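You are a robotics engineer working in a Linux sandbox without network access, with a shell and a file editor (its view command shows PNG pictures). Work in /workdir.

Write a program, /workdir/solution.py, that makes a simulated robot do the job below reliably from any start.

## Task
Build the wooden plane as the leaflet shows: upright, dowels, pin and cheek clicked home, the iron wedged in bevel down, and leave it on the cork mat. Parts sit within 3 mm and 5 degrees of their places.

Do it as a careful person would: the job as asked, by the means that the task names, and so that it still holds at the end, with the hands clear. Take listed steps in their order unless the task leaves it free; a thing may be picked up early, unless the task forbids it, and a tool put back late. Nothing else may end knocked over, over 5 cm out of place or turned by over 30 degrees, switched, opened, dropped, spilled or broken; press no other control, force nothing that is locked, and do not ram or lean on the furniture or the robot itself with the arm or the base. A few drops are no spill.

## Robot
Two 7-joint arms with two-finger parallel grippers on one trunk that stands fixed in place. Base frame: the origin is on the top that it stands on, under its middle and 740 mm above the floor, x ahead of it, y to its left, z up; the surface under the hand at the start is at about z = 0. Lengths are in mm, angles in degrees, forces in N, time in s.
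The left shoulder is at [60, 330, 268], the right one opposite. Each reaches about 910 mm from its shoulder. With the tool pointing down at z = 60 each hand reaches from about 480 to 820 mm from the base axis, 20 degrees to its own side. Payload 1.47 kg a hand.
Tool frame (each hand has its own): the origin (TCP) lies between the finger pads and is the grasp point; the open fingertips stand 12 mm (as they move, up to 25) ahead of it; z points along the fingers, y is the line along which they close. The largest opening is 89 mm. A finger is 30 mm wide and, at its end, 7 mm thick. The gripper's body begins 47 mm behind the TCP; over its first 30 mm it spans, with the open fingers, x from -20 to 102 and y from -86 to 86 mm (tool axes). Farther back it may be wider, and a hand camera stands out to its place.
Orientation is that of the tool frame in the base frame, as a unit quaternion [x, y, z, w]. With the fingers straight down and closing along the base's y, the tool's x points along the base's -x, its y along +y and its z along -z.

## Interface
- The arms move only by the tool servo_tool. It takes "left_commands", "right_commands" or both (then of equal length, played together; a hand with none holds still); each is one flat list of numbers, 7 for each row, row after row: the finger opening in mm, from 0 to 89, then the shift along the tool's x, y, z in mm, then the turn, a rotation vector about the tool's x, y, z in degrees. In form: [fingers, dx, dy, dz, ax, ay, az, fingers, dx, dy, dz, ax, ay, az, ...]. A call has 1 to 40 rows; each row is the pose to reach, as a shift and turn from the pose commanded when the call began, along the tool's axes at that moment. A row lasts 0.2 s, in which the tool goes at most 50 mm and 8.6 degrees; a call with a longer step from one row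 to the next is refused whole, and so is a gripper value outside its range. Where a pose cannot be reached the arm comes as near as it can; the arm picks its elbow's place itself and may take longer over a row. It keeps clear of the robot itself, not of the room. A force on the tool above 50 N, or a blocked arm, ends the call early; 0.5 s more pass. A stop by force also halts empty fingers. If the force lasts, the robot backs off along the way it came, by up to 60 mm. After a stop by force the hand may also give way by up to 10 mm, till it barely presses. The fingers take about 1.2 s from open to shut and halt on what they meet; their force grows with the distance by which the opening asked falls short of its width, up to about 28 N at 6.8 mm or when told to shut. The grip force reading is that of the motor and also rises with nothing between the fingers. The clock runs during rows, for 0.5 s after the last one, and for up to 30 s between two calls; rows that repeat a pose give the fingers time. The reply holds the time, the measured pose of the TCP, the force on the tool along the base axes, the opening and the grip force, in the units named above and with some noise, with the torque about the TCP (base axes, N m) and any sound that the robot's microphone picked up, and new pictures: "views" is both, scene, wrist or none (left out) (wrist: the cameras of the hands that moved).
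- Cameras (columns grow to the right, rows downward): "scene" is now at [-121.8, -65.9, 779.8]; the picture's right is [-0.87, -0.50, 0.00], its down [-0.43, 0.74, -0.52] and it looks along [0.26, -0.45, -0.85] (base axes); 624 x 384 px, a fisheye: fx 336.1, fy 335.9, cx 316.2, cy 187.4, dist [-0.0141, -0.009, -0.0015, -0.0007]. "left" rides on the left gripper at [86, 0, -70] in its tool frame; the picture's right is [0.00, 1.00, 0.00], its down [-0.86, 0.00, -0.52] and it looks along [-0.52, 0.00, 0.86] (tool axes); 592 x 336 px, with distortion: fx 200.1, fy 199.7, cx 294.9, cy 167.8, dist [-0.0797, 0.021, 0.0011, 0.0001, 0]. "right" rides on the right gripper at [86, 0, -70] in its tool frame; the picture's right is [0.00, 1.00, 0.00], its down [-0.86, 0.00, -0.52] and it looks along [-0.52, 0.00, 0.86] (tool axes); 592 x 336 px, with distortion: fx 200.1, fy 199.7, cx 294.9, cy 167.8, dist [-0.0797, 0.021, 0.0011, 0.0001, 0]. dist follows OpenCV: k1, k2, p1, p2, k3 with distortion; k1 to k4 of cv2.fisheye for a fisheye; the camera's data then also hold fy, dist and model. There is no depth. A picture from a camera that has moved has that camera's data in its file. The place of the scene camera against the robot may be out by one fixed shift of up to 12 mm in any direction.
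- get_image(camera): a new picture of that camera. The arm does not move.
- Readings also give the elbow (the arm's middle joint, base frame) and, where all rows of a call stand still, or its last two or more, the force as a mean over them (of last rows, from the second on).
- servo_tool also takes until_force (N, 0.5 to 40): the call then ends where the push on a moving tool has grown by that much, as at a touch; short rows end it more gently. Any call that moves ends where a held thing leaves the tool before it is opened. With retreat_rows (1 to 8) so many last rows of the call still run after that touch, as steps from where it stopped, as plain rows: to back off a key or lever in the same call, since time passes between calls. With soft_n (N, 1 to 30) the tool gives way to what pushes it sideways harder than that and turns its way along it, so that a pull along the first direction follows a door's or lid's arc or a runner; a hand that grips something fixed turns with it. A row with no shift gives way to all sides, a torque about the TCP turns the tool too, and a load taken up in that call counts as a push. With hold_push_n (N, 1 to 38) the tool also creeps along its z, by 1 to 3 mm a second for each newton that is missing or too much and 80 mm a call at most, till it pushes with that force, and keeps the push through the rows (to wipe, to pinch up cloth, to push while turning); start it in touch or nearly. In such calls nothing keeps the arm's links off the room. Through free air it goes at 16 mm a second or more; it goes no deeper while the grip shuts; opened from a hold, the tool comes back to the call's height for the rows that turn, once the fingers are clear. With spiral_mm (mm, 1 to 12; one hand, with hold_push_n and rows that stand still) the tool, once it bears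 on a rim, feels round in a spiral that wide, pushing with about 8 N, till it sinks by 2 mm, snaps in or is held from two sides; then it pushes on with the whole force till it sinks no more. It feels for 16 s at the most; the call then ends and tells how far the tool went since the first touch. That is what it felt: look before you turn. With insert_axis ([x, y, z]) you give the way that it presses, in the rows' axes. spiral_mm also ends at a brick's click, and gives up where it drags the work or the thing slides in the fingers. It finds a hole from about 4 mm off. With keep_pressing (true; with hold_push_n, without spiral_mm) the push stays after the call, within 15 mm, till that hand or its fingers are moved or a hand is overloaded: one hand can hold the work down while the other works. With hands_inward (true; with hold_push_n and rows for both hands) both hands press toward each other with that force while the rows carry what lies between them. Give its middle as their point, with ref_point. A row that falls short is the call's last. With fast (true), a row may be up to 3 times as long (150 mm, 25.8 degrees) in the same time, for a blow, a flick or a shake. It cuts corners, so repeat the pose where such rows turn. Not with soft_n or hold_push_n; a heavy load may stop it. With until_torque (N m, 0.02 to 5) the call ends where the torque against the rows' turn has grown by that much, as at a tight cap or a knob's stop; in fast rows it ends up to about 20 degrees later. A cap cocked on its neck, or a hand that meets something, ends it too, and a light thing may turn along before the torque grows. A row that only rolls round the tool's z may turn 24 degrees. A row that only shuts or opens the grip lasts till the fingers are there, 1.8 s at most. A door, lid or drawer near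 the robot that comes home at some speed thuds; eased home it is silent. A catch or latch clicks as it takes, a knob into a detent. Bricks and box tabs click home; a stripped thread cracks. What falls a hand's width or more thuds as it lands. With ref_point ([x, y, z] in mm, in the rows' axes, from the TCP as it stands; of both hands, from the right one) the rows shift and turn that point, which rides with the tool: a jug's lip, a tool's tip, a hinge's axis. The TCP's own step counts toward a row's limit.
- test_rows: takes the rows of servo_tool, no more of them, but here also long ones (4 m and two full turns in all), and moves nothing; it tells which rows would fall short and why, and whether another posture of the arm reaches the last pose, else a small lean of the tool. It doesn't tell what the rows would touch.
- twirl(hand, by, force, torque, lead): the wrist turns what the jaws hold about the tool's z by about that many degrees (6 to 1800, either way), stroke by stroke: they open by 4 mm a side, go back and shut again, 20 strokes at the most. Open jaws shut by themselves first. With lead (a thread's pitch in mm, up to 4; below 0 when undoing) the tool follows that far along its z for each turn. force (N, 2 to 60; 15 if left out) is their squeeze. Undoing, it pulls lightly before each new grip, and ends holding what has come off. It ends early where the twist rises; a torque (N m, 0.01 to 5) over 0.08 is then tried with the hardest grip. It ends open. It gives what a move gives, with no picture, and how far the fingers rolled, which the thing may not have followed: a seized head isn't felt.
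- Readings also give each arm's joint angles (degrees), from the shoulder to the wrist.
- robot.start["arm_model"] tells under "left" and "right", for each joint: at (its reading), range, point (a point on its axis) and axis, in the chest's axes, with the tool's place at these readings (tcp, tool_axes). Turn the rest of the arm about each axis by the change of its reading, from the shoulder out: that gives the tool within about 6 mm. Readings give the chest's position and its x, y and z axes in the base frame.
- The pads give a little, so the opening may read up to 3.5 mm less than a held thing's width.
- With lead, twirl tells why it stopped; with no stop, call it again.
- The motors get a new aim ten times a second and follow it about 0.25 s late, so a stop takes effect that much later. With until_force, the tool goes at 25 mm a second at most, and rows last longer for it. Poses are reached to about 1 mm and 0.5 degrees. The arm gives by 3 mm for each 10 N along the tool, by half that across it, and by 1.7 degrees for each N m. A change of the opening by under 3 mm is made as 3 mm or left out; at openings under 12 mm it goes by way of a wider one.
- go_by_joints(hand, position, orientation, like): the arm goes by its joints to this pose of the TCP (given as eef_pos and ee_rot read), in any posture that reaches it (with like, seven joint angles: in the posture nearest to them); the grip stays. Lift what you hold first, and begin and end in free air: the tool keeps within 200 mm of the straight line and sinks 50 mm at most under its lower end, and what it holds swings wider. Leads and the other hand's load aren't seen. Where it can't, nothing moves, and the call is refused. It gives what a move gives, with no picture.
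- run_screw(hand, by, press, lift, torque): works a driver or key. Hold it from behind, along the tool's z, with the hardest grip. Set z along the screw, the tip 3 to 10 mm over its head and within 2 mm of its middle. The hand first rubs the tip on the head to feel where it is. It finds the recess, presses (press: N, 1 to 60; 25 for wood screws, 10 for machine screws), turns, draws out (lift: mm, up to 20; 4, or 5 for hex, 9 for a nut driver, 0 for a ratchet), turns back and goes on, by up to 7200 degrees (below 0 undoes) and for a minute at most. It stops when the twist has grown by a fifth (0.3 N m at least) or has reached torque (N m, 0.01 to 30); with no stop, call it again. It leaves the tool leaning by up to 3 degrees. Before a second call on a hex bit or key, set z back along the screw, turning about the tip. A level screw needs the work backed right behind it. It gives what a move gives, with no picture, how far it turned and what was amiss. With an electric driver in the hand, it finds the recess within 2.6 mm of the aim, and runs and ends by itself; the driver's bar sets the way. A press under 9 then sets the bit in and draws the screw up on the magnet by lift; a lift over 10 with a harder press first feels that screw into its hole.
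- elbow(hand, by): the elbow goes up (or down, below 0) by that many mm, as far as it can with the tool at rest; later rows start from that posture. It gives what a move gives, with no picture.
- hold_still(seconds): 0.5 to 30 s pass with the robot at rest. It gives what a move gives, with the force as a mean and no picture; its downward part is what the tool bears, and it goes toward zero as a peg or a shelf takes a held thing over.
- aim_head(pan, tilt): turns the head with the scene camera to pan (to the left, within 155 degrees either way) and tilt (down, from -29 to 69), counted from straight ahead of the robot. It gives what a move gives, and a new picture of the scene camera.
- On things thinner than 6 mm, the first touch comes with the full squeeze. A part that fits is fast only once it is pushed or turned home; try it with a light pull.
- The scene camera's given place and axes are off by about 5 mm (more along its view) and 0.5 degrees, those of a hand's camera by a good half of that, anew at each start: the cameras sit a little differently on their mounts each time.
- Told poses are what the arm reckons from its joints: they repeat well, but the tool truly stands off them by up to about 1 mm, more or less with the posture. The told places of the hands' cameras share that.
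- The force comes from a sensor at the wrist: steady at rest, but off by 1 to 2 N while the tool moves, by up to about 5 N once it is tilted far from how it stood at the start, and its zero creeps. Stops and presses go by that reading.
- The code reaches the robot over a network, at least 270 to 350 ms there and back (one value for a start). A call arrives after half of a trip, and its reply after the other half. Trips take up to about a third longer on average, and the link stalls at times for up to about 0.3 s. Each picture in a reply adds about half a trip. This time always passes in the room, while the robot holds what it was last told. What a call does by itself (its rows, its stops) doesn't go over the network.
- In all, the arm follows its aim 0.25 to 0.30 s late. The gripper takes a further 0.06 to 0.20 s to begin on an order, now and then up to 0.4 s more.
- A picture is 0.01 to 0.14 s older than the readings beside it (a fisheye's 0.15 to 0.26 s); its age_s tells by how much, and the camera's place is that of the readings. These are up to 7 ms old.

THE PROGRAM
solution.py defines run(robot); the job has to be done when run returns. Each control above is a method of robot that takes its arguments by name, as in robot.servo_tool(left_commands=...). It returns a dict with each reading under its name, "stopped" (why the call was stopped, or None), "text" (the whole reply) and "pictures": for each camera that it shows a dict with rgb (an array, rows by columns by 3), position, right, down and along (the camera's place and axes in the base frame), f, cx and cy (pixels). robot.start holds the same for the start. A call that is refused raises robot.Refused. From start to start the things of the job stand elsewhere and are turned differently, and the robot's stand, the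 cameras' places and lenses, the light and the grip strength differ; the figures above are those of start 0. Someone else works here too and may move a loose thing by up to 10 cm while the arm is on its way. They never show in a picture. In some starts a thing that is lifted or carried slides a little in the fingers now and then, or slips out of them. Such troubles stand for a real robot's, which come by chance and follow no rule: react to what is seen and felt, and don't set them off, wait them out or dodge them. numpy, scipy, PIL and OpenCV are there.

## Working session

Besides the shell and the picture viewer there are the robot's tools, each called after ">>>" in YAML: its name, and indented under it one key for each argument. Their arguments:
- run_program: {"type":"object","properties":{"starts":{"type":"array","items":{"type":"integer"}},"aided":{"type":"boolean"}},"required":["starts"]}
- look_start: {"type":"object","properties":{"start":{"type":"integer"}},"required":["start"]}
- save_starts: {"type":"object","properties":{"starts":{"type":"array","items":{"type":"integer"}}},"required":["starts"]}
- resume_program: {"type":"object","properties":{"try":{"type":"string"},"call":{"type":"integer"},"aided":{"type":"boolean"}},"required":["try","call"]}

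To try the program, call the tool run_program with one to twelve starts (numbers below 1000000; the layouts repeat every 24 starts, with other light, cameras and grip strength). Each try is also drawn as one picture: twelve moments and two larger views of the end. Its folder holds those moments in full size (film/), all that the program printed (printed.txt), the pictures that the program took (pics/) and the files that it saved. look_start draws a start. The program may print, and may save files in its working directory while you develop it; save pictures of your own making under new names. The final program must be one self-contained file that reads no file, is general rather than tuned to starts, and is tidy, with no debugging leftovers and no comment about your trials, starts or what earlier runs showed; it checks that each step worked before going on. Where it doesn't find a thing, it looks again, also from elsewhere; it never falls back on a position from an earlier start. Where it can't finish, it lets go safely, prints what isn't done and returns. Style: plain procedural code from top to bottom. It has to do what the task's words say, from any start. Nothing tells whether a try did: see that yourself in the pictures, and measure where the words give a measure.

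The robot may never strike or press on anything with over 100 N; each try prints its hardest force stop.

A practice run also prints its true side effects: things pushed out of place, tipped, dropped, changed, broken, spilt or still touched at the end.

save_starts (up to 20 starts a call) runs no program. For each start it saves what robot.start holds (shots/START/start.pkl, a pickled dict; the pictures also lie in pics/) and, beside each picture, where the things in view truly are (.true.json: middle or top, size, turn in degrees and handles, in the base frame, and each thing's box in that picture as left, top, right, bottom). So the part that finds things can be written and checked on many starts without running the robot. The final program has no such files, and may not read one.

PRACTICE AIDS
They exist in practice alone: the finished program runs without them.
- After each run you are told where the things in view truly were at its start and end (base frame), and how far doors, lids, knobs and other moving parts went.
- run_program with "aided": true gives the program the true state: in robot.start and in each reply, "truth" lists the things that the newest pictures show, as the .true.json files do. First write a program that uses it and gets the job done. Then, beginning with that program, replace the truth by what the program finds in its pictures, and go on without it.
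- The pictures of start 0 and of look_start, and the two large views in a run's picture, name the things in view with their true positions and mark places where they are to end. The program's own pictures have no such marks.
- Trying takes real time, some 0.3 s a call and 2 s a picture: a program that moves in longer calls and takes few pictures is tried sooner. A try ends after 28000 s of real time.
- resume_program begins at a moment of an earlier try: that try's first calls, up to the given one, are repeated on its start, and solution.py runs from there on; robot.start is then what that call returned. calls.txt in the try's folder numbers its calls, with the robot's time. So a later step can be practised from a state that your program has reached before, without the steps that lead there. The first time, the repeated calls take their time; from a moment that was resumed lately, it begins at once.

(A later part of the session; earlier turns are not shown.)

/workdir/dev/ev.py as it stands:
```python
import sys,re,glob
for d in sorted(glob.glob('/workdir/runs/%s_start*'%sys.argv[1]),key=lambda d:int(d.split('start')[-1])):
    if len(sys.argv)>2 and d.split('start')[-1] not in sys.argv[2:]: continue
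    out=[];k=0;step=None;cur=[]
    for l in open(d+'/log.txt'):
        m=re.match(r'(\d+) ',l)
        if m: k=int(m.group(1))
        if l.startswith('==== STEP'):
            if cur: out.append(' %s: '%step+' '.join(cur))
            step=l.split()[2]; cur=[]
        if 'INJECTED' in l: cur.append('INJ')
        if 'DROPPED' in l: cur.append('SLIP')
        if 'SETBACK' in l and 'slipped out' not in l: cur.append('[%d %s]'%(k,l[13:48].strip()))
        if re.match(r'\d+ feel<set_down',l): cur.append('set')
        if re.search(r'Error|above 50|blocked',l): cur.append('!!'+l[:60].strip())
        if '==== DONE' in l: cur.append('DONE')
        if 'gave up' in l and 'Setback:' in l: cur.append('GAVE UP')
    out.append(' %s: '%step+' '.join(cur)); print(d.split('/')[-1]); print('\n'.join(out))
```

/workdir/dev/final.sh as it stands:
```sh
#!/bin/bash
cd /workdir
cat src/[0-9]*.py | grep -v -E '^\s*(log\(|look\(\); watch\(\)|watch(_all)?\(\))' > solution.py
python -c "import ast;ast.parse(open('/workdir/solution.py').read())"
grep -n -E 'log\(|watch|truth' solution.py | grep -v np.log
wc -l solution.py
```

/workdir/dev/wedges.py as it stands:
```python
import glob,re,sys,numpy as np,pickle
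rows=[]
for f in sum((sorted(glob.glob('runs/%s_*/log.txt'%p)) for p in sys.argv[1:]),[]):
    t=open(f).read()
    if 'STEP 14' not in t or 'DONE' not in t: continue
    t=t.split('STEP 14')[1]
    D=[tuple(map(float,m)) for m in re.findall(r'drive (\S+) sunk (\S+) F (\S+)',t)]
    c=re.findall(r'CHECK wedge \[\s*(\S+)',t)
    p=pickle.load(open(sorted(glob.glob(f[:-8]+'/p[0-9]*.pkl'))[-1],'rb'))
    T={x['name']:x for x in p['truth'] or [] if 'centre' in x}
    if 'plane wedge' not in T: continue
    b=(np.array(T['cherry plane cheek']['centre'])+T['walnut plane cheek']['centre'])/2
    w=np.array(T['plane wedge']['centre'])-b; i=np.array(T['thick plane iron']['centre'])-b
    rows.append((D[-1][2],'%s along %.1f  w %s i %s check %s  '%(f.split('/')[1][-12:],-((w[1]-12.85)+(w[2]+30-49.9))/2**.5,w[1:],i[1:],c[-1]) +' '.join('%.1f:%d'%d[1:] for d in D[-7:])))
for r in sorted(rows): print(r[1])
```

>>> run_program:
  starts: [199,202,197,204,205,206,207,208,209,210,211,212]
  aided: true

```text
start 199: the program ran to its end; ended at 1631 s after 779 calls; force stops 0; side effects: none; picture: runs/062_start199/film.png
truly, at the start (base frame, mm): cork mat top [165.0, -330.0, 4.0], turned -90.0 degrees; cherry plane cheek middle [224.0, -335.0, 9.0], turned -79.0 degrees; heel block middle [175.0, -120.0, 20.0], turned -105.0 degrees; toe block middle [63.0, -88.0, 20.0], turned -94.0 degrees; thick plane iron middle [277.0, -597.0, 18.0], turned -109.0 degrees; plane wedge middle [211.0, -575.0, 21.0], turned -109.0 degrees; plane dowel middle [271.0, -43.0, 36.0], turned -92.0 degrees; plane dowel middle [270.0, -77.0, 36.0], turned -92.0 degrees; plane dowel middle [268.0, -145.0, 36.0], turned -92.0 degrees; plane dowel middle [267.0, -179.0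, 36.0], turned -92.0 degrees; brass cross pin middle [269.0, -111.0, 36.0], turned -92.0 degrees; walnut plane cheek middle [54.0, -595.0, 5.0], turned -99.0 degrees; ribbed rest middle [244.0, -586.0, 8.0], turned -109.0 degrees; wooden plane leaflet middle [451.0, -280.0, 133.0], turned -83.0 degrees; dowel block middle [269.0, -111.0, 12.0], turned -92.0 degrees; raised panel middle [225.0, 108.0, 9.0], turned -90.0 degrees
truly, at the end (base frame, mm): cork mat top [165.0, -330.0, 4.0], turned -90.0 degrees; cherry plane cheek middle [279.0, -334.0, 30.0], turned -91.0 degrees; heel block middle [254.0, -295.0, 30.0], turned -91.0 degrees; toe block middle [253.0, -394.0, 30.0], turned -91.0 degrees; thick plane iron middle [255.0, -313.0, 47.0], turned -91.0 degrees; plane wedge middle [255.0, -320.0, 50.0], turned -91.0 degrees; brass cross pin middle [252.0, -340.0, 39.0], turned -91.0 degrees; walnut plane cheek middle [229.0, -333.0, 30.0], turned -91.0 degrees; wooden plane leaflet middle [451.0, -280.0, 133.0], turned -83.0 degrees; dowel block middle [267.0, -112.0, 12.0], turned -93.0 degrees; ribbed rest middle [250.0, -592.0, 8.0], turned -112.0 degrees; panelled door leaflet middle [479.0, 420.0, 133.0], turned -90.0 degrees; raised panel middle [225.0, 200.0, 9.0], turned -90.0 degrees; raised panel middle [225.0, 108.0, 9.0], turned -90.0 degrees

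start 202: the program ran to its end; ended at 720 s after 374 calls; force stops 0; side effects: none; picture: runs/062_start202/film.png
truly, at the start (base frame, mm): cork mat top [165.0, -330.0, 4.0], turned -90.0 degrees; cherry plane cheek middle [182.0, -325.0, 9.0], turned -104.0 degrees; heel block middle [180.0, -80.0, 20.0], turned -77.0 degrees; toe block middle [28.0, -119.0, 20.0], turned -86.0 degrees; thick plane iron middle [331.0, -570.0, 18.0], turned -104.0 degrees; plane wedge middle [263.0, -554.0, 21.0], turned -104.0 degrees; plane dowel middle [286.0, -142.0, 36.0], turned -88.0 degrees; plane dowel middle [287.0, -176.0, 36.0], turned -88.0 degrees; walnut plane cheek middle [8.0, -569.0, 5.0], turned -78.0 degrees; ribbed rest middle [297.0, -562.0, 8.0], turned -104.0 degrees; wooden plane leaflet middle [465.0, -246.0, 133.0], turned -98.0 degrees; dowel block middle [285.0, -108.0, 12.0], turned -88.0 degrees; raised panel middle [225.0, 108.0, 9.0], turned -90.0 degrees; raised panel middle [225.0, 200.0, 9.0], turned -90.0 degrees
truly, at the end (base frame, mm): cork mat top [165.0, -330.0, 4.0], turned -90.0 degrees; cherry plane cheek middle [275.0, -334.0, 30.0], turned -89.0 degrees; heel block middle [250.0, -296.0, 30.0], turned -89.0 degrees; toe block middle [251.0, -395.0, 30.0], turned -89.0 degrees; thick plane iron middle [249.0, -314.0, 47.0], turned -89.0 degrees; plane wedge middle [250.0, -321.0, 50.0], turned -89.0 degrees; brass cross pin middle [249.0, -341.0, 39.0], turned -89.0 degrees; walnut plane cheek middle [226.0, -335.0, 30.0], turned -89.0 degrees; wooden plane leaflet middle [465.0, -246.0, 133.0], turned -98.0 degrees; dowel block middle [284.0, -108.0, 12.0], turned -88.0 degrees; ribbed rest middle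 [296.0, -562.0, 8.0], turned -104.0 degrees; panelled door leaflet middle [479.0, 420.0, 133.0], turned -90.0 degrees; raised panel middle [225.0, 200.0, 9.0], turned -90.0 degrees; raised panel middle [225.0, 108.0, 9.0], turned -90.0 degrees

start 197: the program ran to its end; ended at 735 s after 373 calls; force stops 0; side effects: none; picture: runs/062_start197/film.png
truly, at the start (base frame, mm): cork mat top [165.0, -330.0, 4.0], turned -90.0 degrees; cherry plane cheek middle [186.0, -332.0, 9.0], turned -89.0 degrees; heel block middle [151.0, -114.0, 20.0], turned -91.0 degrees; toe block middle [45.0, -136.0, 20.0], turned -76.0 degrees; thick plane iron middle [239.0, -528.0, 18.0], turned -76.0 degrees; plane wedge middle [171.0, -545.0, 21.0], turned -76.0 degrees; plane dowel middle [224.0, -14.0, 36.0], turned -83.0 degrees; plane dowel middle [232.0, -82.0, 36.0], turned -83.0 degrees; plane dowel middle [236.0, -116.0, 36.0], turned -83.0 degrees; brass cross pin middle [228.0, -48.0, 36.0], turned -83.0 degrees; walnut plane cheek middle [35.0, -552.0, 5.0], turned -66.0 degrees; ribbed rest middle [205.0, -537.0, 8.0], turned -76.0 degrees; dowel block middle [228.0, -48.0, 12.0], turned -83.0 degrees; raised panel middle [225.0, 108.0, 9.0], turned -90.0 degrees; wooden plane leaflet middle [468.0, -403.0, 133.0], turned -102.0 degrees; raised panel middle [225.0, 200.0, 9.0], turned -90.0 degrees
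truly, at the end (base frame, mm): cork mat top [165.0, -330.0, 4.0], turned -90.0 degrees; cherry plane cheek middle [278.0, -334.0, 30.0], turned -91.0 degrees; heel block middle [254.0, -296.0, 30.0], turned -91.0 degrees; toe block middle [252.0, -395.0, 30.0], turned -91.0 degrees; thick plane iron middle [254.0, -314.0, 47.0], turned -91.0 degrees; plane wedge middle [254.0, -321.0, 50.0], turned -91.0 degrees; plane dowel middle [252.0, -308.0, 20.0], turned -91.0 degrees; plane dowel middle [251.0, -388.0, 18.0], turned -91.0 degrees; plane dowel middle [250.0, -410.0, 34.0], turned -91.0 degrees; brass cross pin middle [251.0, -341.0, 39.0], turned -91.0 degrees; walnut plane cheek middle [228.0, -334.0, 30.0], turned -91.0 degrees; wooden plane leaflet middle [468.0, -403.0, 133.0], turned -102.0 degrees; ribbed rest middle [205.0, -537.0, 8.0], turned -76.0 degrees; dowel block middle [227.0, -49.0, 12.0], turned -84.0 degrees; panelled door leaflet middle [479.0, 420.0, 133.0], turned -90.0 degrees; raised panel middle [225.0, 200.0, 9.0], turned -90.0 degrees

start 204: the program ran to its end; ended at 947 s after 471 calls; force stops 0; side effects: none; picture: runs/062_start204/film.png
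truly, at the start (base frame, mm): cork mat top [165.0, -330.0, 4.0], turned -90.0 degrees; cherry plane cheek middle [200.0, -341.0, 9.0], turned -84.0 degrees; heel block middle [159.0, -123.0, 20.0], turned -84.0 degrees; toe block middle [1.0, -148.0, 20.0], turned -110.0 degrees; thick plane iron middle [225.0, -541.0, 18.0], turned -73.0 degrees; plane wedge middle [159.0, -562.0, 21.0], turned -73.0 degrees; plane dowel middle [241.0, -38.0, 36.0], turned -93.0 degrees; plane dowel middle [239.0, -72.0, 36.0], turned -93.0 degrees; plane dowel middle [236.0, -140.0, 36.0], turned -93.0 degrees; plane dowel middle [234.0, -174.0, 36.0], turned -93.0 degrees; brass cross pin middle [237.0, -106.0, 36.0], turned -93.0 degrees; walnut plane cheek middle [21.0, -584.0, 5.0], turned -76.0 degrees; wooden plane leaflet middle [461.0, -220.0, 133.0], turned -77.0 degrees; dowel block middle [237.0, -106.0, 12.0], turned -93.0 degrees; raised panel middle [225.0, 108.0, 9.0], turned -90.0 degrees; ribbed rest middle [192.0, -551.0, 8.0], turned -73.0 degrees
truly, at the end (base frame, mm): cork mat top [165.0, -330.0, 4.0], turned -90.0 degrees; cherry plane cheek middle [276.0, -335.0, 30.0], turned -90.0 degrees; heel block middle [252.0, -297.0, 30.0], turned -90.0 degrees; toe block middle [252.0, -396.0, 30.0], turned -90.0 degrees; thick plane iron middle [251.0, -315.0, 47.0], turned -90.0 degrees; plane wedge middle [251.0, -322.0, 50.0], turned -89.0 degrees; brass cross pin middle [250.0, -342.0, 39.0], turned -90.0 degrees; walnut plane cheek middle [227.0, -335.0, 30.0], turned -90.0 degrees; wooden plane leaflet middle [461.0, -220.0, 133.0], turned -77.0 degrees; dowel block middle [242.0, -106.0, 12.0], turned -93.0 degrees; ribbed rest middle [192.0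, -551.0, 8.0], turned -73.0 degrees; panelled door leaflet middle [479.0, 420.0, 133.0], turned -90.0 degrees; raised panel middle [225.0, 200.0, 9.0], turned -90.0 degrees; raised panel middle [225.0, 108.0, 9.0], turned -90.0 degrees

start 205: the program ran to its end; ended at 745 s after 377 calls; force stops 0; side effects: none; picture: runs/062_start205/film.png
truly, at the start (base frame, mm): cork mat top [165.0, -330.0, 4.0], turned -90.0 degrees; cherry plane cheek middle [201.0, -338.0, 9.0], turned -90.0 degrees; heel block middle [191.0, -128.0, 20.0], turned -91.0 degrees; toe block middle [88.0, -105.0, 20.0], turned -75.0 degrees; thick plane iron middle [277.0, -573.0, 18.0], turned -111.0 degrees; plane wedge middle [212.0, -548.0, 21.0], turned -111.0 degrees; plane dowel middle [263.0, -23.0, 36.0], turned -84.0 degrees; plane dowel middle [266.0, -57.0, 36.0], turned -84.0 degrees; plane dowel middle [273.0, -125.0, 36.0], turned -84.0 degrees; plane dowel middle [276.0, -158.0, 36.0], turned -84.0 degrees; brass cross pin middle [270.0, -91.0, 36.0], turned -84.0 degrees; walnut plane cheek middle [4.0, -565.0, 5.0], turned -102.0 degrees; wooden plane leaflet middle [475.0, -253.0, 133.0], turned -90.0 degrees; dowel block middle [270.0, -91.0, 12.0], turned -84.0 degrees; raised panel middle [225.0, 108.0, 9.0], turned -90.0 degrees; ribbed rest middle [245.0, -561.0, 8.0], turned -111.0 degrees
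truly, at the end (base frame, mm): cork mat top [165.0, -330.0, 4.0], turned -90.0 degrees; cherry plane cheek middle [278.0, -333.0, 30.0], turned -90.0 degrees; heel block middle [253.0, -295.0, 30.0], turned -90.0 degrees; toe block middle [253.0, -394.0, 30.0], turned -90.0 degrees; thick plane iron middle [253.0, -313.0, 47.0], turned -90.0 degrees; plane wedge middle [254.0, -321.0, 49.0], turned -90.0 degrees; plane dowel middle [251.0, -261.0, 28.0], turned -90.0 degrees; plane dowel middle [251.0, -307.0, 20.0], turned -90.0 degrees; plane dowel middle [252.0, -387.0, 18.0], turned -90.0 degrees; plane dowel middle [252.0, -409.0, 34.0], turned -90.0 degrees; brass cross pin middle [252.0, -340.0, 39.0], turned -90.0 degrees; walnut plane cheek middle [228.0, -333.0, 30.0], turned -90.0 degrees; wooden plane leaflet middle [475.0, -253.0, 133.0], turned -90.0 degrees; dowel block middle [271.0, -91.0, 12.0], turned -85.0 degrees; ribbed rest middle [245.0, -561.0, 8.0], turned -111.0 degrees; panelled door leaflet middle [479.0, 420.0, 133.0], turned -90.0 degrees

start 206: the program ran to its end; ended at 693 s after 360 calls; force stops 0; side effects: none; picture: runs/062_start206/film.png
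truly, at the start (base frame, mm): cork mat top [165.0, -330.0, 4.0], turned -90.0 degrees; cherry plane cheek middle [187.0, -329.0, 9.0], turned -98.0 degrees; heel block middle [166.0, -74.0, 20.0], turned -69.0 degrees; toe block middle [31.0, -143.0, 20.0], turned -113.0 degrees; thick plane iron middle [219.0, -569.0, 18.0], turned -86.0 degrees; plane wedge middle [149.0, -574.0, 21.0], turned -86.0 degrees; plane dowel middle [283.0, -136.0, 36.0], turned -73.0 degrees; plane dowel middle [293.0, -169.0, 36.0], turned -73.0 degrees; brass cross pin middle [273.0, -104.0, 36.0], turned -73.0 degrees; walnut plane cheek middle [38.0, -569.0, 5.0], turned -100.0 degrees; wooden plane leaflet middle [448.0, -228.0, 133.0], turned -88.0 degrees; dowel block middle [273.0, -104.0, 12.0], turned -73.0 degrees; ribbed rest middle [184.0, -571.0, 8.0], turned -86.0 degrees; raised panel middle [225.0, 108.0, 9.0], turned -90.0 degrees
truly, at the end (base frame, mm): cork mat top [165.0, -330.0, 4.0], turned -90.0 degrees; cherry plane cheek middle [277.0, -334.0, 30.0], turned -90.0 degrees; heel block middle [252.0, -296.0, 30.0], turned -90.0 degrees; toe block middle [252.0, -395.0, 30.0], turned -90.0 degrees; thick plane iron middle [252.0, -314.0, 47.0], turned -90.0 degrees; plane wedge middle [253.0, -321.0, 50.0], turned -89.0 degrees; brass cross pin middle [251.0, -341.0, 39.0], turned -90.0 degrees; walnut plane cheek middle [228.0, -334.0, 30.0], turned -90.0 degrees; wooden plane leaflet middle [448.0, -228.0, 133.0], turned -88.0 degrees; dowel block middle [273.0, -104.0, 12.0], turned -73.0 degrees; ribbed rest middle [182.0, -572.0, 8.0], turned -86.0 degrees; panelled door leaflet middle [479.0, 420.0, 133.0], turned -90.0 degrees; raised panel middle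 [225.0, 200.0, 9.0], turned -90.0 degrees; raised panel middle [225.0, 108.0, 9.0], turned -90.0 degrees

start 207: the program ran to its end; ended at 716 s after 355 calls; force stops 0; side effects: none; picture: runs/062_start207/film.png
truly, at the start (base frame, mm): cork mat top [165.0, -330.0, 4.0], turned -90.0 degrees; cherry plane cheek middle [216.0, -337.0, 9.0], turned -91.0 degrees; heel block middle [156.0, -82.0, 20.0], turned -100.0 degrees; toe block middle [48.0, -126.0, 20.0], turned -64.0 degrees; thick plane iron middle [233.0, -602.0, 18.0], turned -119.0 degrees; plane wedge middle [171.0, -568.0, 21.0], turned -119.0 degrees; plane dowel middle [255.0, -35.0, 36.0], turned -90.0 degrees; plane dowel middle [255.0, -103.0, 36.0], turned -90.0 degrees; plane dowel middle [255.0, -137.0, 36.0], turned -90.0 degrees; brass cross pin middle [255.0, -69.0, 36.0], turned -90.0 degrees; walnut plane cheek middle [-9.0, -564.0, 5.0], turned -86.0 degrees; wooden plane leaflet middle [468.0, -262.0, 133.0], turned -87.0 degrees; dowel block middle [255.0, -69.0, 12.0], turned -90.0 degrees; ribbed rest middle [202.0, -585.0, 8.0], turned -119.0 degrees; raised panel middle [225.0, 108.0, 9.0], turned -90.0 degrees; raised panel middle [225.0, 200.0, 9.0], turned -90.0 degrees
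truly, at the end (base frame, mm): cork mat top [165.0, -330.0, 4.0], turned -90.0 degrees; cherry plane cheek middle [275.0, -333.0, 30.0], turned -90.0 degrees; heel block middle [251.0, -296.0, 30.0], turned -90.0 degrees; toe block middle [251.0, -395.0, 30.0], turned -90.0 degrees; thick plane iron middle [250.0, -313.0, 47.0], turned -90.0 degrees; plane wedge middle [251.0, -320.0, 50.0], turned -90.0 degrees; brass cross pin middle [249.0, -340.0, 39.0], turned -90.0 degrees; walnut plane cheek middle [226.0, -334.0, 30.0], turned -90.0 degrees; wooden plane leaflet middle [468.0, -262.0, 133.0], turned -87.0 degrees; dowel block middle [250.0, -69.0, 12.0], turned -90.0 degrees; ribbed rest middle [202.0, -585.0, 8.0], turned -119.0 degrees; panelled door leaflet middle [479.0, 420.0, 133.0], turned -90.0 degrees; raised panel middle [225.0, 200.0, 9.0], turned -90.0 degrees; raised panel middle [225.0, 108.0, 9.0], turned -90.0 degrees

start 208: the program ran to its end; ended at 755 s after 366 calls; force stops 0; side effects: none; picture: runs/062_start208/film.png
truly, at the start (base frame, mm): cork mat top [165.0, -330.0, 4.0], turned -90.0 degrees; cherry plane cheek middle [213.0, -336.0, 9.0], turned -95.0 degrees; heel block middle [172.0, -92.0, 20.0], turned -78.0 degrees; toe block middle [39.0, -109.0, 20.0], turned -115.0 degrees; thick plane iron middle [229.0, -575.0, 18.0], turned -70.0 degrees; plane wedge middle [163.0, -598.0, 21.0], turned -70.0 degrees; plane dowel middle [261.0, -15.0, 36.0], turned -87.0 degrees; plane dowel middle [263.0, -49.0, 36.0], turned -87.0 degrees; plane dowel middle [267.0, -117.0, 36.0], turned -87.0 degrees; plane dowel middle [269.0, -151.0, 36.0], turned -87.0 degrees; brass cross pin middle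 [265.0, -83.0, 36.0], turned -87.0 degrees; walnut plane cheek middle [8.0, -561.0, 5.0], turned -79.0 degrees; wooden plane leaflet middle [444.0, -347.0, 133.0], turned -85.0 degrees; dowel block middle [265.0, -83.0, 12.0], turned -87.0 degrees; raised panel middle [225.0, 108.0, 9.0], turned -90.0 degrees; ribbed rest middle [196.0, -587.0, 8.0], turned -70.0 degrees
truly, at the end (base frame, mm): cork mat top [165.0, -330.0, 4.0], turned -90.0 degrees; cherry plane cheek middle [278.0, -336.0, 30.0], turned -91.0 degrees; heel block middle [254.0, -298.0, 30.0], turned -91.0 degrees; toe block middle [252.0, -397.0, 30.0], turned -91.0 degrees; thick plane iron middle [254.0, -316.0, 47.0], turned -91.0 degrees; plane wedge middle [254.0, -323.0, 50.0], turned -91.0 degrees; plane dowel middle [253.0, -264.0, 28.0], turned -91.0 degrees; plane dowel middle [252.0, -310.0, 20.0], turned -91.0 degrees; plane dowel middle [251.0, -390.0, 18.0], turned -91.0 degrees; plane dowel middle [251.0, -412.0, 34.0], turned -91.0 degrees; brass cross pin middle [251.0, -343.0, 39.0], turned -91.0 degrees; walnut plane cheek middle [228.0, -336.0, 30.0], turned -91.0 degrees; wooden plane leaflet middle [444.0, -347.0, 133.0], turned -85.0 degrees; dowel block middle [265.0, -83.0, 12.0], turned -87.0 degrees; ribbed rest middle [198.0, -586.0, 8.0], turned -71.0 degrees; panelled door leaflet middle [479.0, 420.0, 133.0], turned -90.0 degrees

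start 209: the program ran to its end; ended at 687 s after 364 calls; force stops 0; side effects: none; picture: runs/062_start209/film.png
truly, at the start (base frame, mm): cork mat top [165.0, -330.0, 4.0], turned -90.0 degrees; cherry plane cheek middle [176.0, -333.0, 9.0], turned -91.0 degrees; heel block middle [151.0, -97.0, 20.0], turned -85.0 degrees; toe block middle [50.0, -145.0, 20.0], turned -71.0 degrees; thick plane iron middle [254.0, -583.0, 18.0], turned -86.0 degrees; plane wedge middle [184.0, -587.0, 21.0], turned -86.0 degrees; plane dowel middle [290.0, -5.0, 36.0], turned -94.0 degrees; plane dowel middle [288.0, -39.0, 36.0], turned -94.0 degrees; plane dowel middle [283.0, -106.0, 36.0], turned -94.0 degrees; plane dowel middle [281.0, -140.0, 36.0], turned -94.0 degrees; brass cross pin middle [286.0, -73.0, 36.0], turned -94.0 degrees; walnut plane cheek middle [95.0, -604.0, 5.0], turned -90.0 degrees; dowel block middle [286.0, -73.0, 12.0], turned -94.0 degrees; ribbed rest middle [219.0, -585.0, 8.0], turned -86.0 degrees; wooden plane leaflet middle [465.0, -400.0, 133.0], turned -105.0 degrees; raised panel middle [225.0, 108.0, 9.0], turned -90.0 degrees
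truly, at the end (base frame, mm): cork mat top [165.0, -330.0, 4.0], turned -90.0 degrees; cherry plane cheek middle [279.0, -334.0, 30.0], turned -91.0 degrees; heel block middle [255.0, -295.0, 30.0], turned -91.0 degrees; toe block middle [253.0, -395.0, 30.0], turned -91.0 degrees; thick plane iron middle [255.0, -313.0, 46.0], turned -91.0 degrees; plane wedge middle [255.0, -320.0, 50.0], turned -91.0 degrees; brass cross pin middle [252.0, -340.0, 39.0], turned -91.0 degrees; walnut plane cheek middle [229.0, -333.0, 30.0], turned -91.0 degrees; wooden plane leaflet middle [465.0, -400.0, 133.0], turned -105.0 degrees; dowel block middle [287.0, -73.0, 12.0], turned -92.0 degrees; ribbed rest middle [219.0, -585.0, 8.0], turned -86.0 degrees; panelled door leaflet middle [479.0, 420.0, 133.0], turned -90.0 degrees; raised panel middle [225.0, 200.0, 9.0], turned -90.0 degrees; raised panel middle [225.0, 108.0, 9.0], turned -90.0 degrees

start 210: the program ran to its end; ended at 706 s after 361 calls; force stops 0; side effects: none; picture: runs/062_start210/film.png
truly, at the start (base frame, mm): cork mat top [165.0, -330.0, 4.0], turned -90.0 degrees; cherry plane cheek middle [217.0, -320.0, 9.0], turned -86.0 degrees; heel block middle [145.0, -77.0, 20.0], turned -97.0 degrees; toe block middle [4.0, -153.0, 20.0], turned -106.0 degrees; thick plane iron middle [266.0, -576.0, 18.0], turned -67.0 degrees; plane wedge middle [202.0, -604.0, 21.0], turned -67.0 degrees; plane dowel middle [242.0, -74.0, 36.0], turned -83.0 degrees; plane dowel middle [250.0, -141.0, 36.0], turned -83.0 degrees; plane dowel middle [255.0, -175.0, 36.0], turned -83.0 degrees; brass cross pin middle [246.0, -107.0, 36.0], turned -83.0 degrees; walnut plane cheek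 middle [64.0, -616.0, 5.0], turned -72.0 degrees; wooden plane leaflet middle [476.0, -197.0, 133.0], turned -87.0 degrees; dowel block middle [246.0, -107.0, 12.0], turned -83.0 degrees; raised panel middle [225.0, 108.0, 9.0], turned -90.0 degrees; ribbed rest middle [234.0, -590.0, 8.0], turned -67.0 degrees; raised panel middle [225.0, 200.0, 9.0], turned -90.0 degrees
truly, at the end (base frame, mm): cork mat top [165.0, -330.0, 4.0], turned -90.0 degrees; cherry plane cheek middle [277.0, -337.0, 30.0], turned -90.0 degrees; heel block middle [253.0, -299.0, 30.0], turned -90.0 degrees; toe block middle [253.0, -398.0, 30.0], turned -90.0 degrees; thick plane iron middle [253.0, -317.0, 47.0], turned -90.0 degrees; plane wedge middle [254.0, -325.0, 49.0], turned -90.0 degrees; brass cross pin middle [251.0, -344.0, 39.0], turned -90.0 degrees; walnut plane cheek middle [228.0, -337.0, 30.0], turned -90.0 degrees; wooden plane leaflet middle [476.0, -197.0, 133.0], turned -87.0 degrees; dowel block middle [247.0, -108.0, 12.0], turned -84.0 degrees; ribbed rest middle [234.0, -590.0, 8.0], turned -67.0 degrees; panelled door leaflet middle [479.0, 420.0, 133.0], turned -90.0 degrees; raised panel middle [225.0, 200.0, 9.0], turned -90.0 degrees; raised panel middle [225.0, 108.0, 9.0], turned -90.0 degrees

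start 211: the program ran to its end; ended at 833 s after 429 calls; force stops 0; side effects: none; picture: runs/062_start211/film.png
truly, at the start (base frame, mm): cork mat top [165.0, -330.0, 4.0], turned -90.0 degrees; cherry plane cheek middle [204.0, -331.0, 9.0], turned -103.0 degrees; heel block middle [175.0, -110.0, 20.0], turned -68.0 degrees; toe block middle [57.0, -132.0, 20.0], turned -83.0 degrees; thick plane iron middle [267.0, -596.0, 18.0], turned -93.0 degrees; plane wedge middle [197.0, -593.0, 21.0], turned -93.0 degrees; plane dowel middle [271.0, -68.0, 36.0], turned -88.0 degrees; plane dowel middle [273.0, -136.0, 36.0], turned -88.0 degrees; plane dowel middle [274.0, -170.0, 36.0], turned -88.0 degrees; brass cross pin middle [272.0, -102.0, 36.0], turned -88.0 degrees; walnut plane cheek middle [90.0, -577.0, 5.0], turned -83.0 degrees; ribbed rest middle [232.0, -595.0, 8.0], turned -93.0 degrees; dowel block middle [272.0, -102.0, 12.0], turned -88.0 degrees; wooden plane leaflet middle [456.0, -329.0, 133.0], turned -101.0 degrees; raised panel middle [225.0, 108.0, 9.0], turned -90.0 degrees
truly, at the end (base frame, mm): cork mat top [165.0, -330.0, 4.0], turned -90.0 degrees; cherry plane cheek middle [278.0, -337.0, 30.0], turned -91.0 degrees; heel block middle [254.0, -299.0, 30.0], turned -91.0 degrees; toe block middle [253.0, -398.0, 30.0], turned -91.0 degrees; thick plane iron middle [254.0, -317.0, 47.0], turned -91.0 degrees; plane wedge middle [255.0, -323.0, 50.0], turned -90.0 degrees; brass cross pin middle [252.0, -344.0, 39.0], turned -90.0 degrees; walnut plane cheek middle [229.0, -337.0, 30.0], turned -91.0 degrees; wooden plane leaflet middle [456.0, -329.0, 133.0], turned -101.0 degrees; dowel block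 middle [277.0, -102.0, 12.0], turned -89.0 degrees; ribbed rest middle [232.0, -595.0, 8.0], turned -93.0 degrees; panelled door leaflet middle [479.0, 420.0, 133.0], turned -90.0 degrees; raised panel middle [225.0, 200.0, 9.0], turned -90.0 degrees; raised panel middle [225.0, 108.0, 9.0], turned -90.0 degrees

start 212: the program ran to its end; ended at 949 s after 456 calls; force stops 0; side effects: none; picture: runs/062_start212/film.png
truly, at the start (base frame, mm): cork mat top [165.0, -330.0, 4.0], turned -90.0 degrees; cherry plane cheek middle [223.0, -337.0, 9.0], turned -90.0 degrees; heel block middle [142.0, -88.0, 20.0], turned -80.0 degrees; toe block middle [46.0, -113.0, 20.0], turned -73.0 degrees; thick plane iron middle [240.0, -545.0, 18.0], turned -69.0 degrees; plane wedge middle [175.0, -570.0, 21.0], turned -69.0 degrees; plane dowel middle [223.0, -26.0, 36.0], turned -81.0 degrees; plane dowel middle [234.0, -93.0, 36.0], turned -81.0 degrees; plane dowel middle [239.0, -126.0, 36.0], turned -81.0 degrees; brass cross pin middle [228.0, -59.0, 36.0], turned -81.0 degrees; walnut plane cheek middle [6.0, -558.0, 5.0], turned -103.0 degrees; ribbed rest middle [208.0, -557.0, 8.0], turned -69.0 degrees; dowel block middle [228.0, -59.0, 12.0], turned -81.0 degrees; raised panel middle [225.0, 108.0, 9.0], turned -90.0 degrees; wooden plane leaflet middle [467.0, -374.0, 133.0], turned -106.0 degrees; raised panel middle [225.0, 200.0, 9.0], turned -90.0 degrees
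truly, at the end (base frame, mm): cork mat top [165.0, -330.0, 4.0], turned -90.0 degrees; cherry plane cheek middle [277.0, -335.0, 30.0], turned -90.0 degrees; heel block middle [252.0, -297.0, 30.0], turned -90.0 degrees; toe block middle [253.0, -396.0, 30.0], turned -90.0 degrees; thick plane iron middle [253.0, -315.0, 47.0], turned -90.0 degrees; plane wedge middle [253.0, -322.0, 50.0], turned -89.0 degrees; brass cross pin middle [251.0, -342.0, 39.0], turned -90.0 degrees; walnut plane cheek middle [228.0, -335.0, 30.0], turned -90.0 degrees; wooden plane leaflet middle [467.0, -374.0, 133.0], turned -106.0 degrees; ribbed rest middle [208.0, -557.0, 8.0], turned -69.0 degrees; dowel block middle [232.0, -59.0, 12.0], turned -79.0 degrees; panelled door leaflet middle [479.0, 420.0, 133.0], turned -90.0 degrees; raised panel middle [225.0, 200.0, 9.0], turned -90.0 degrees; raised panel middle [225.0, 108.0, 9.0], turned -90.0 degrees
```

```bash
cd /workdir && dev/final.sh && md5sum solution.py && python dev/ev.py 062 2>&1 | cut -c1-260; python dev/wedges.py 062 2>&1 | cut -c1-220
```

```text
1631 solution.py
bbcf5ac734895c6d7b6138fa7c8b9e72  solution.py
062_start197
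 14: DONE
062_start199
 1: SLIP
 8: [255 it did not come down on its seat]
 14: [429 the part has slid in the fingers] set [484 there is no room to set the fallen] set [550 the part has slid in the fingers] set set set [664 the part has slid in the fingers] [696 the fingers did not close on the pa] set DONE
062_start202
 14: DONE
062_start204
 8: SLIP set
 9: [328 the fingers met something on their]
 14: DONE
062_start205
 14: DONE
062_start206
 14: DONE
062_start207
 14: DONE
062_start208
 14: DONE
062_start209
 14: DONE
062_start210
 14: DONE
062_start211
 7: SLIP
 14: DONE
062_start212
 8: SLIP set
 13: SLIP
 14: DONE
062_start210 along 1.2  w [12. 19.] i [20. 17.] check 6.7  -2.2:3 -0.8:2 -0.4:4 0.7:5 1.3:7 1.8:9 2.3:10
062_start209 along -0.5  w [13.5 20. ] i [20.5 16. ] check 2.76  -2.1:4 -0.3:1 -0.0:3 0.4:6 1.1:7 1.5:10 1.6:12
062_start205 along 1.2  w [12. 19.] i [20. 17.] check 4.32  -2.4:3 -0.9:2 -0.6:4 0.5:4 0.9:7 1.4:8 1.6:13
062_start202 along -0.5  w [13.5 20. ] i [20.5 17. ] check 2.35  0.6:4 0.7:9 0.8:12 0.8:16 0.8:19 1.1:23 1.1:26
062_start204 along -0.2  w [13. 20.] i [20. 17.] check 1.82  -0.5:3 0.2:7 0.3:11 0.3:15 0.4:19 0.5:23 0.6:26
062_start207 along -0.5  w [13.5 20. ] i [20.5 17. ] check 3.37  -0.1:3 0.8:6 1.0:8 1.1:13 1.2:17 1.4:22 1.4:27
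062_start211 along -0.9  w [14. 20.] i [20. 17.] check 3.53  0.7:5 1.1:7 1.3:11 1.3:15 1.4:19 1.4:22 1.4:27
062_start212 along -0.2  w [13. 20.] i [20. 17.] check 3.5  0.4:6 1.0:9 1.1:12 1.2:16 1.2:20 1.3:24 1.3:27
062_start199 along -0.5  w [13.5 20. ] i [20.5 17. ] check 2.82  -0.6:10 -0.3:10 -0.1:14 0.1:17 0.1:21 0.1:24 0.1:27
062_start208 along -0.2  w [13. 20.] i [20. 17.] check 3.77  -0.3:4 -0.1:10 -0.1:10 -0.1:15 0.0:19 -0.1:24 0.0:28
062_start206 along -0.2  w [13. 20.] i [20. 17.] check 2.6  -1.1:5 -0.8:4 -0.0:8 0.1:13 0.2:19 0.3:23 0.2:28
062_start197 along -0.2  w [13. 20.] i [20. 17.] check 3.04  0.3:6 0.8:9 0.9:11 1.0:15 1.0:20 1.2:24 1.3:29
```

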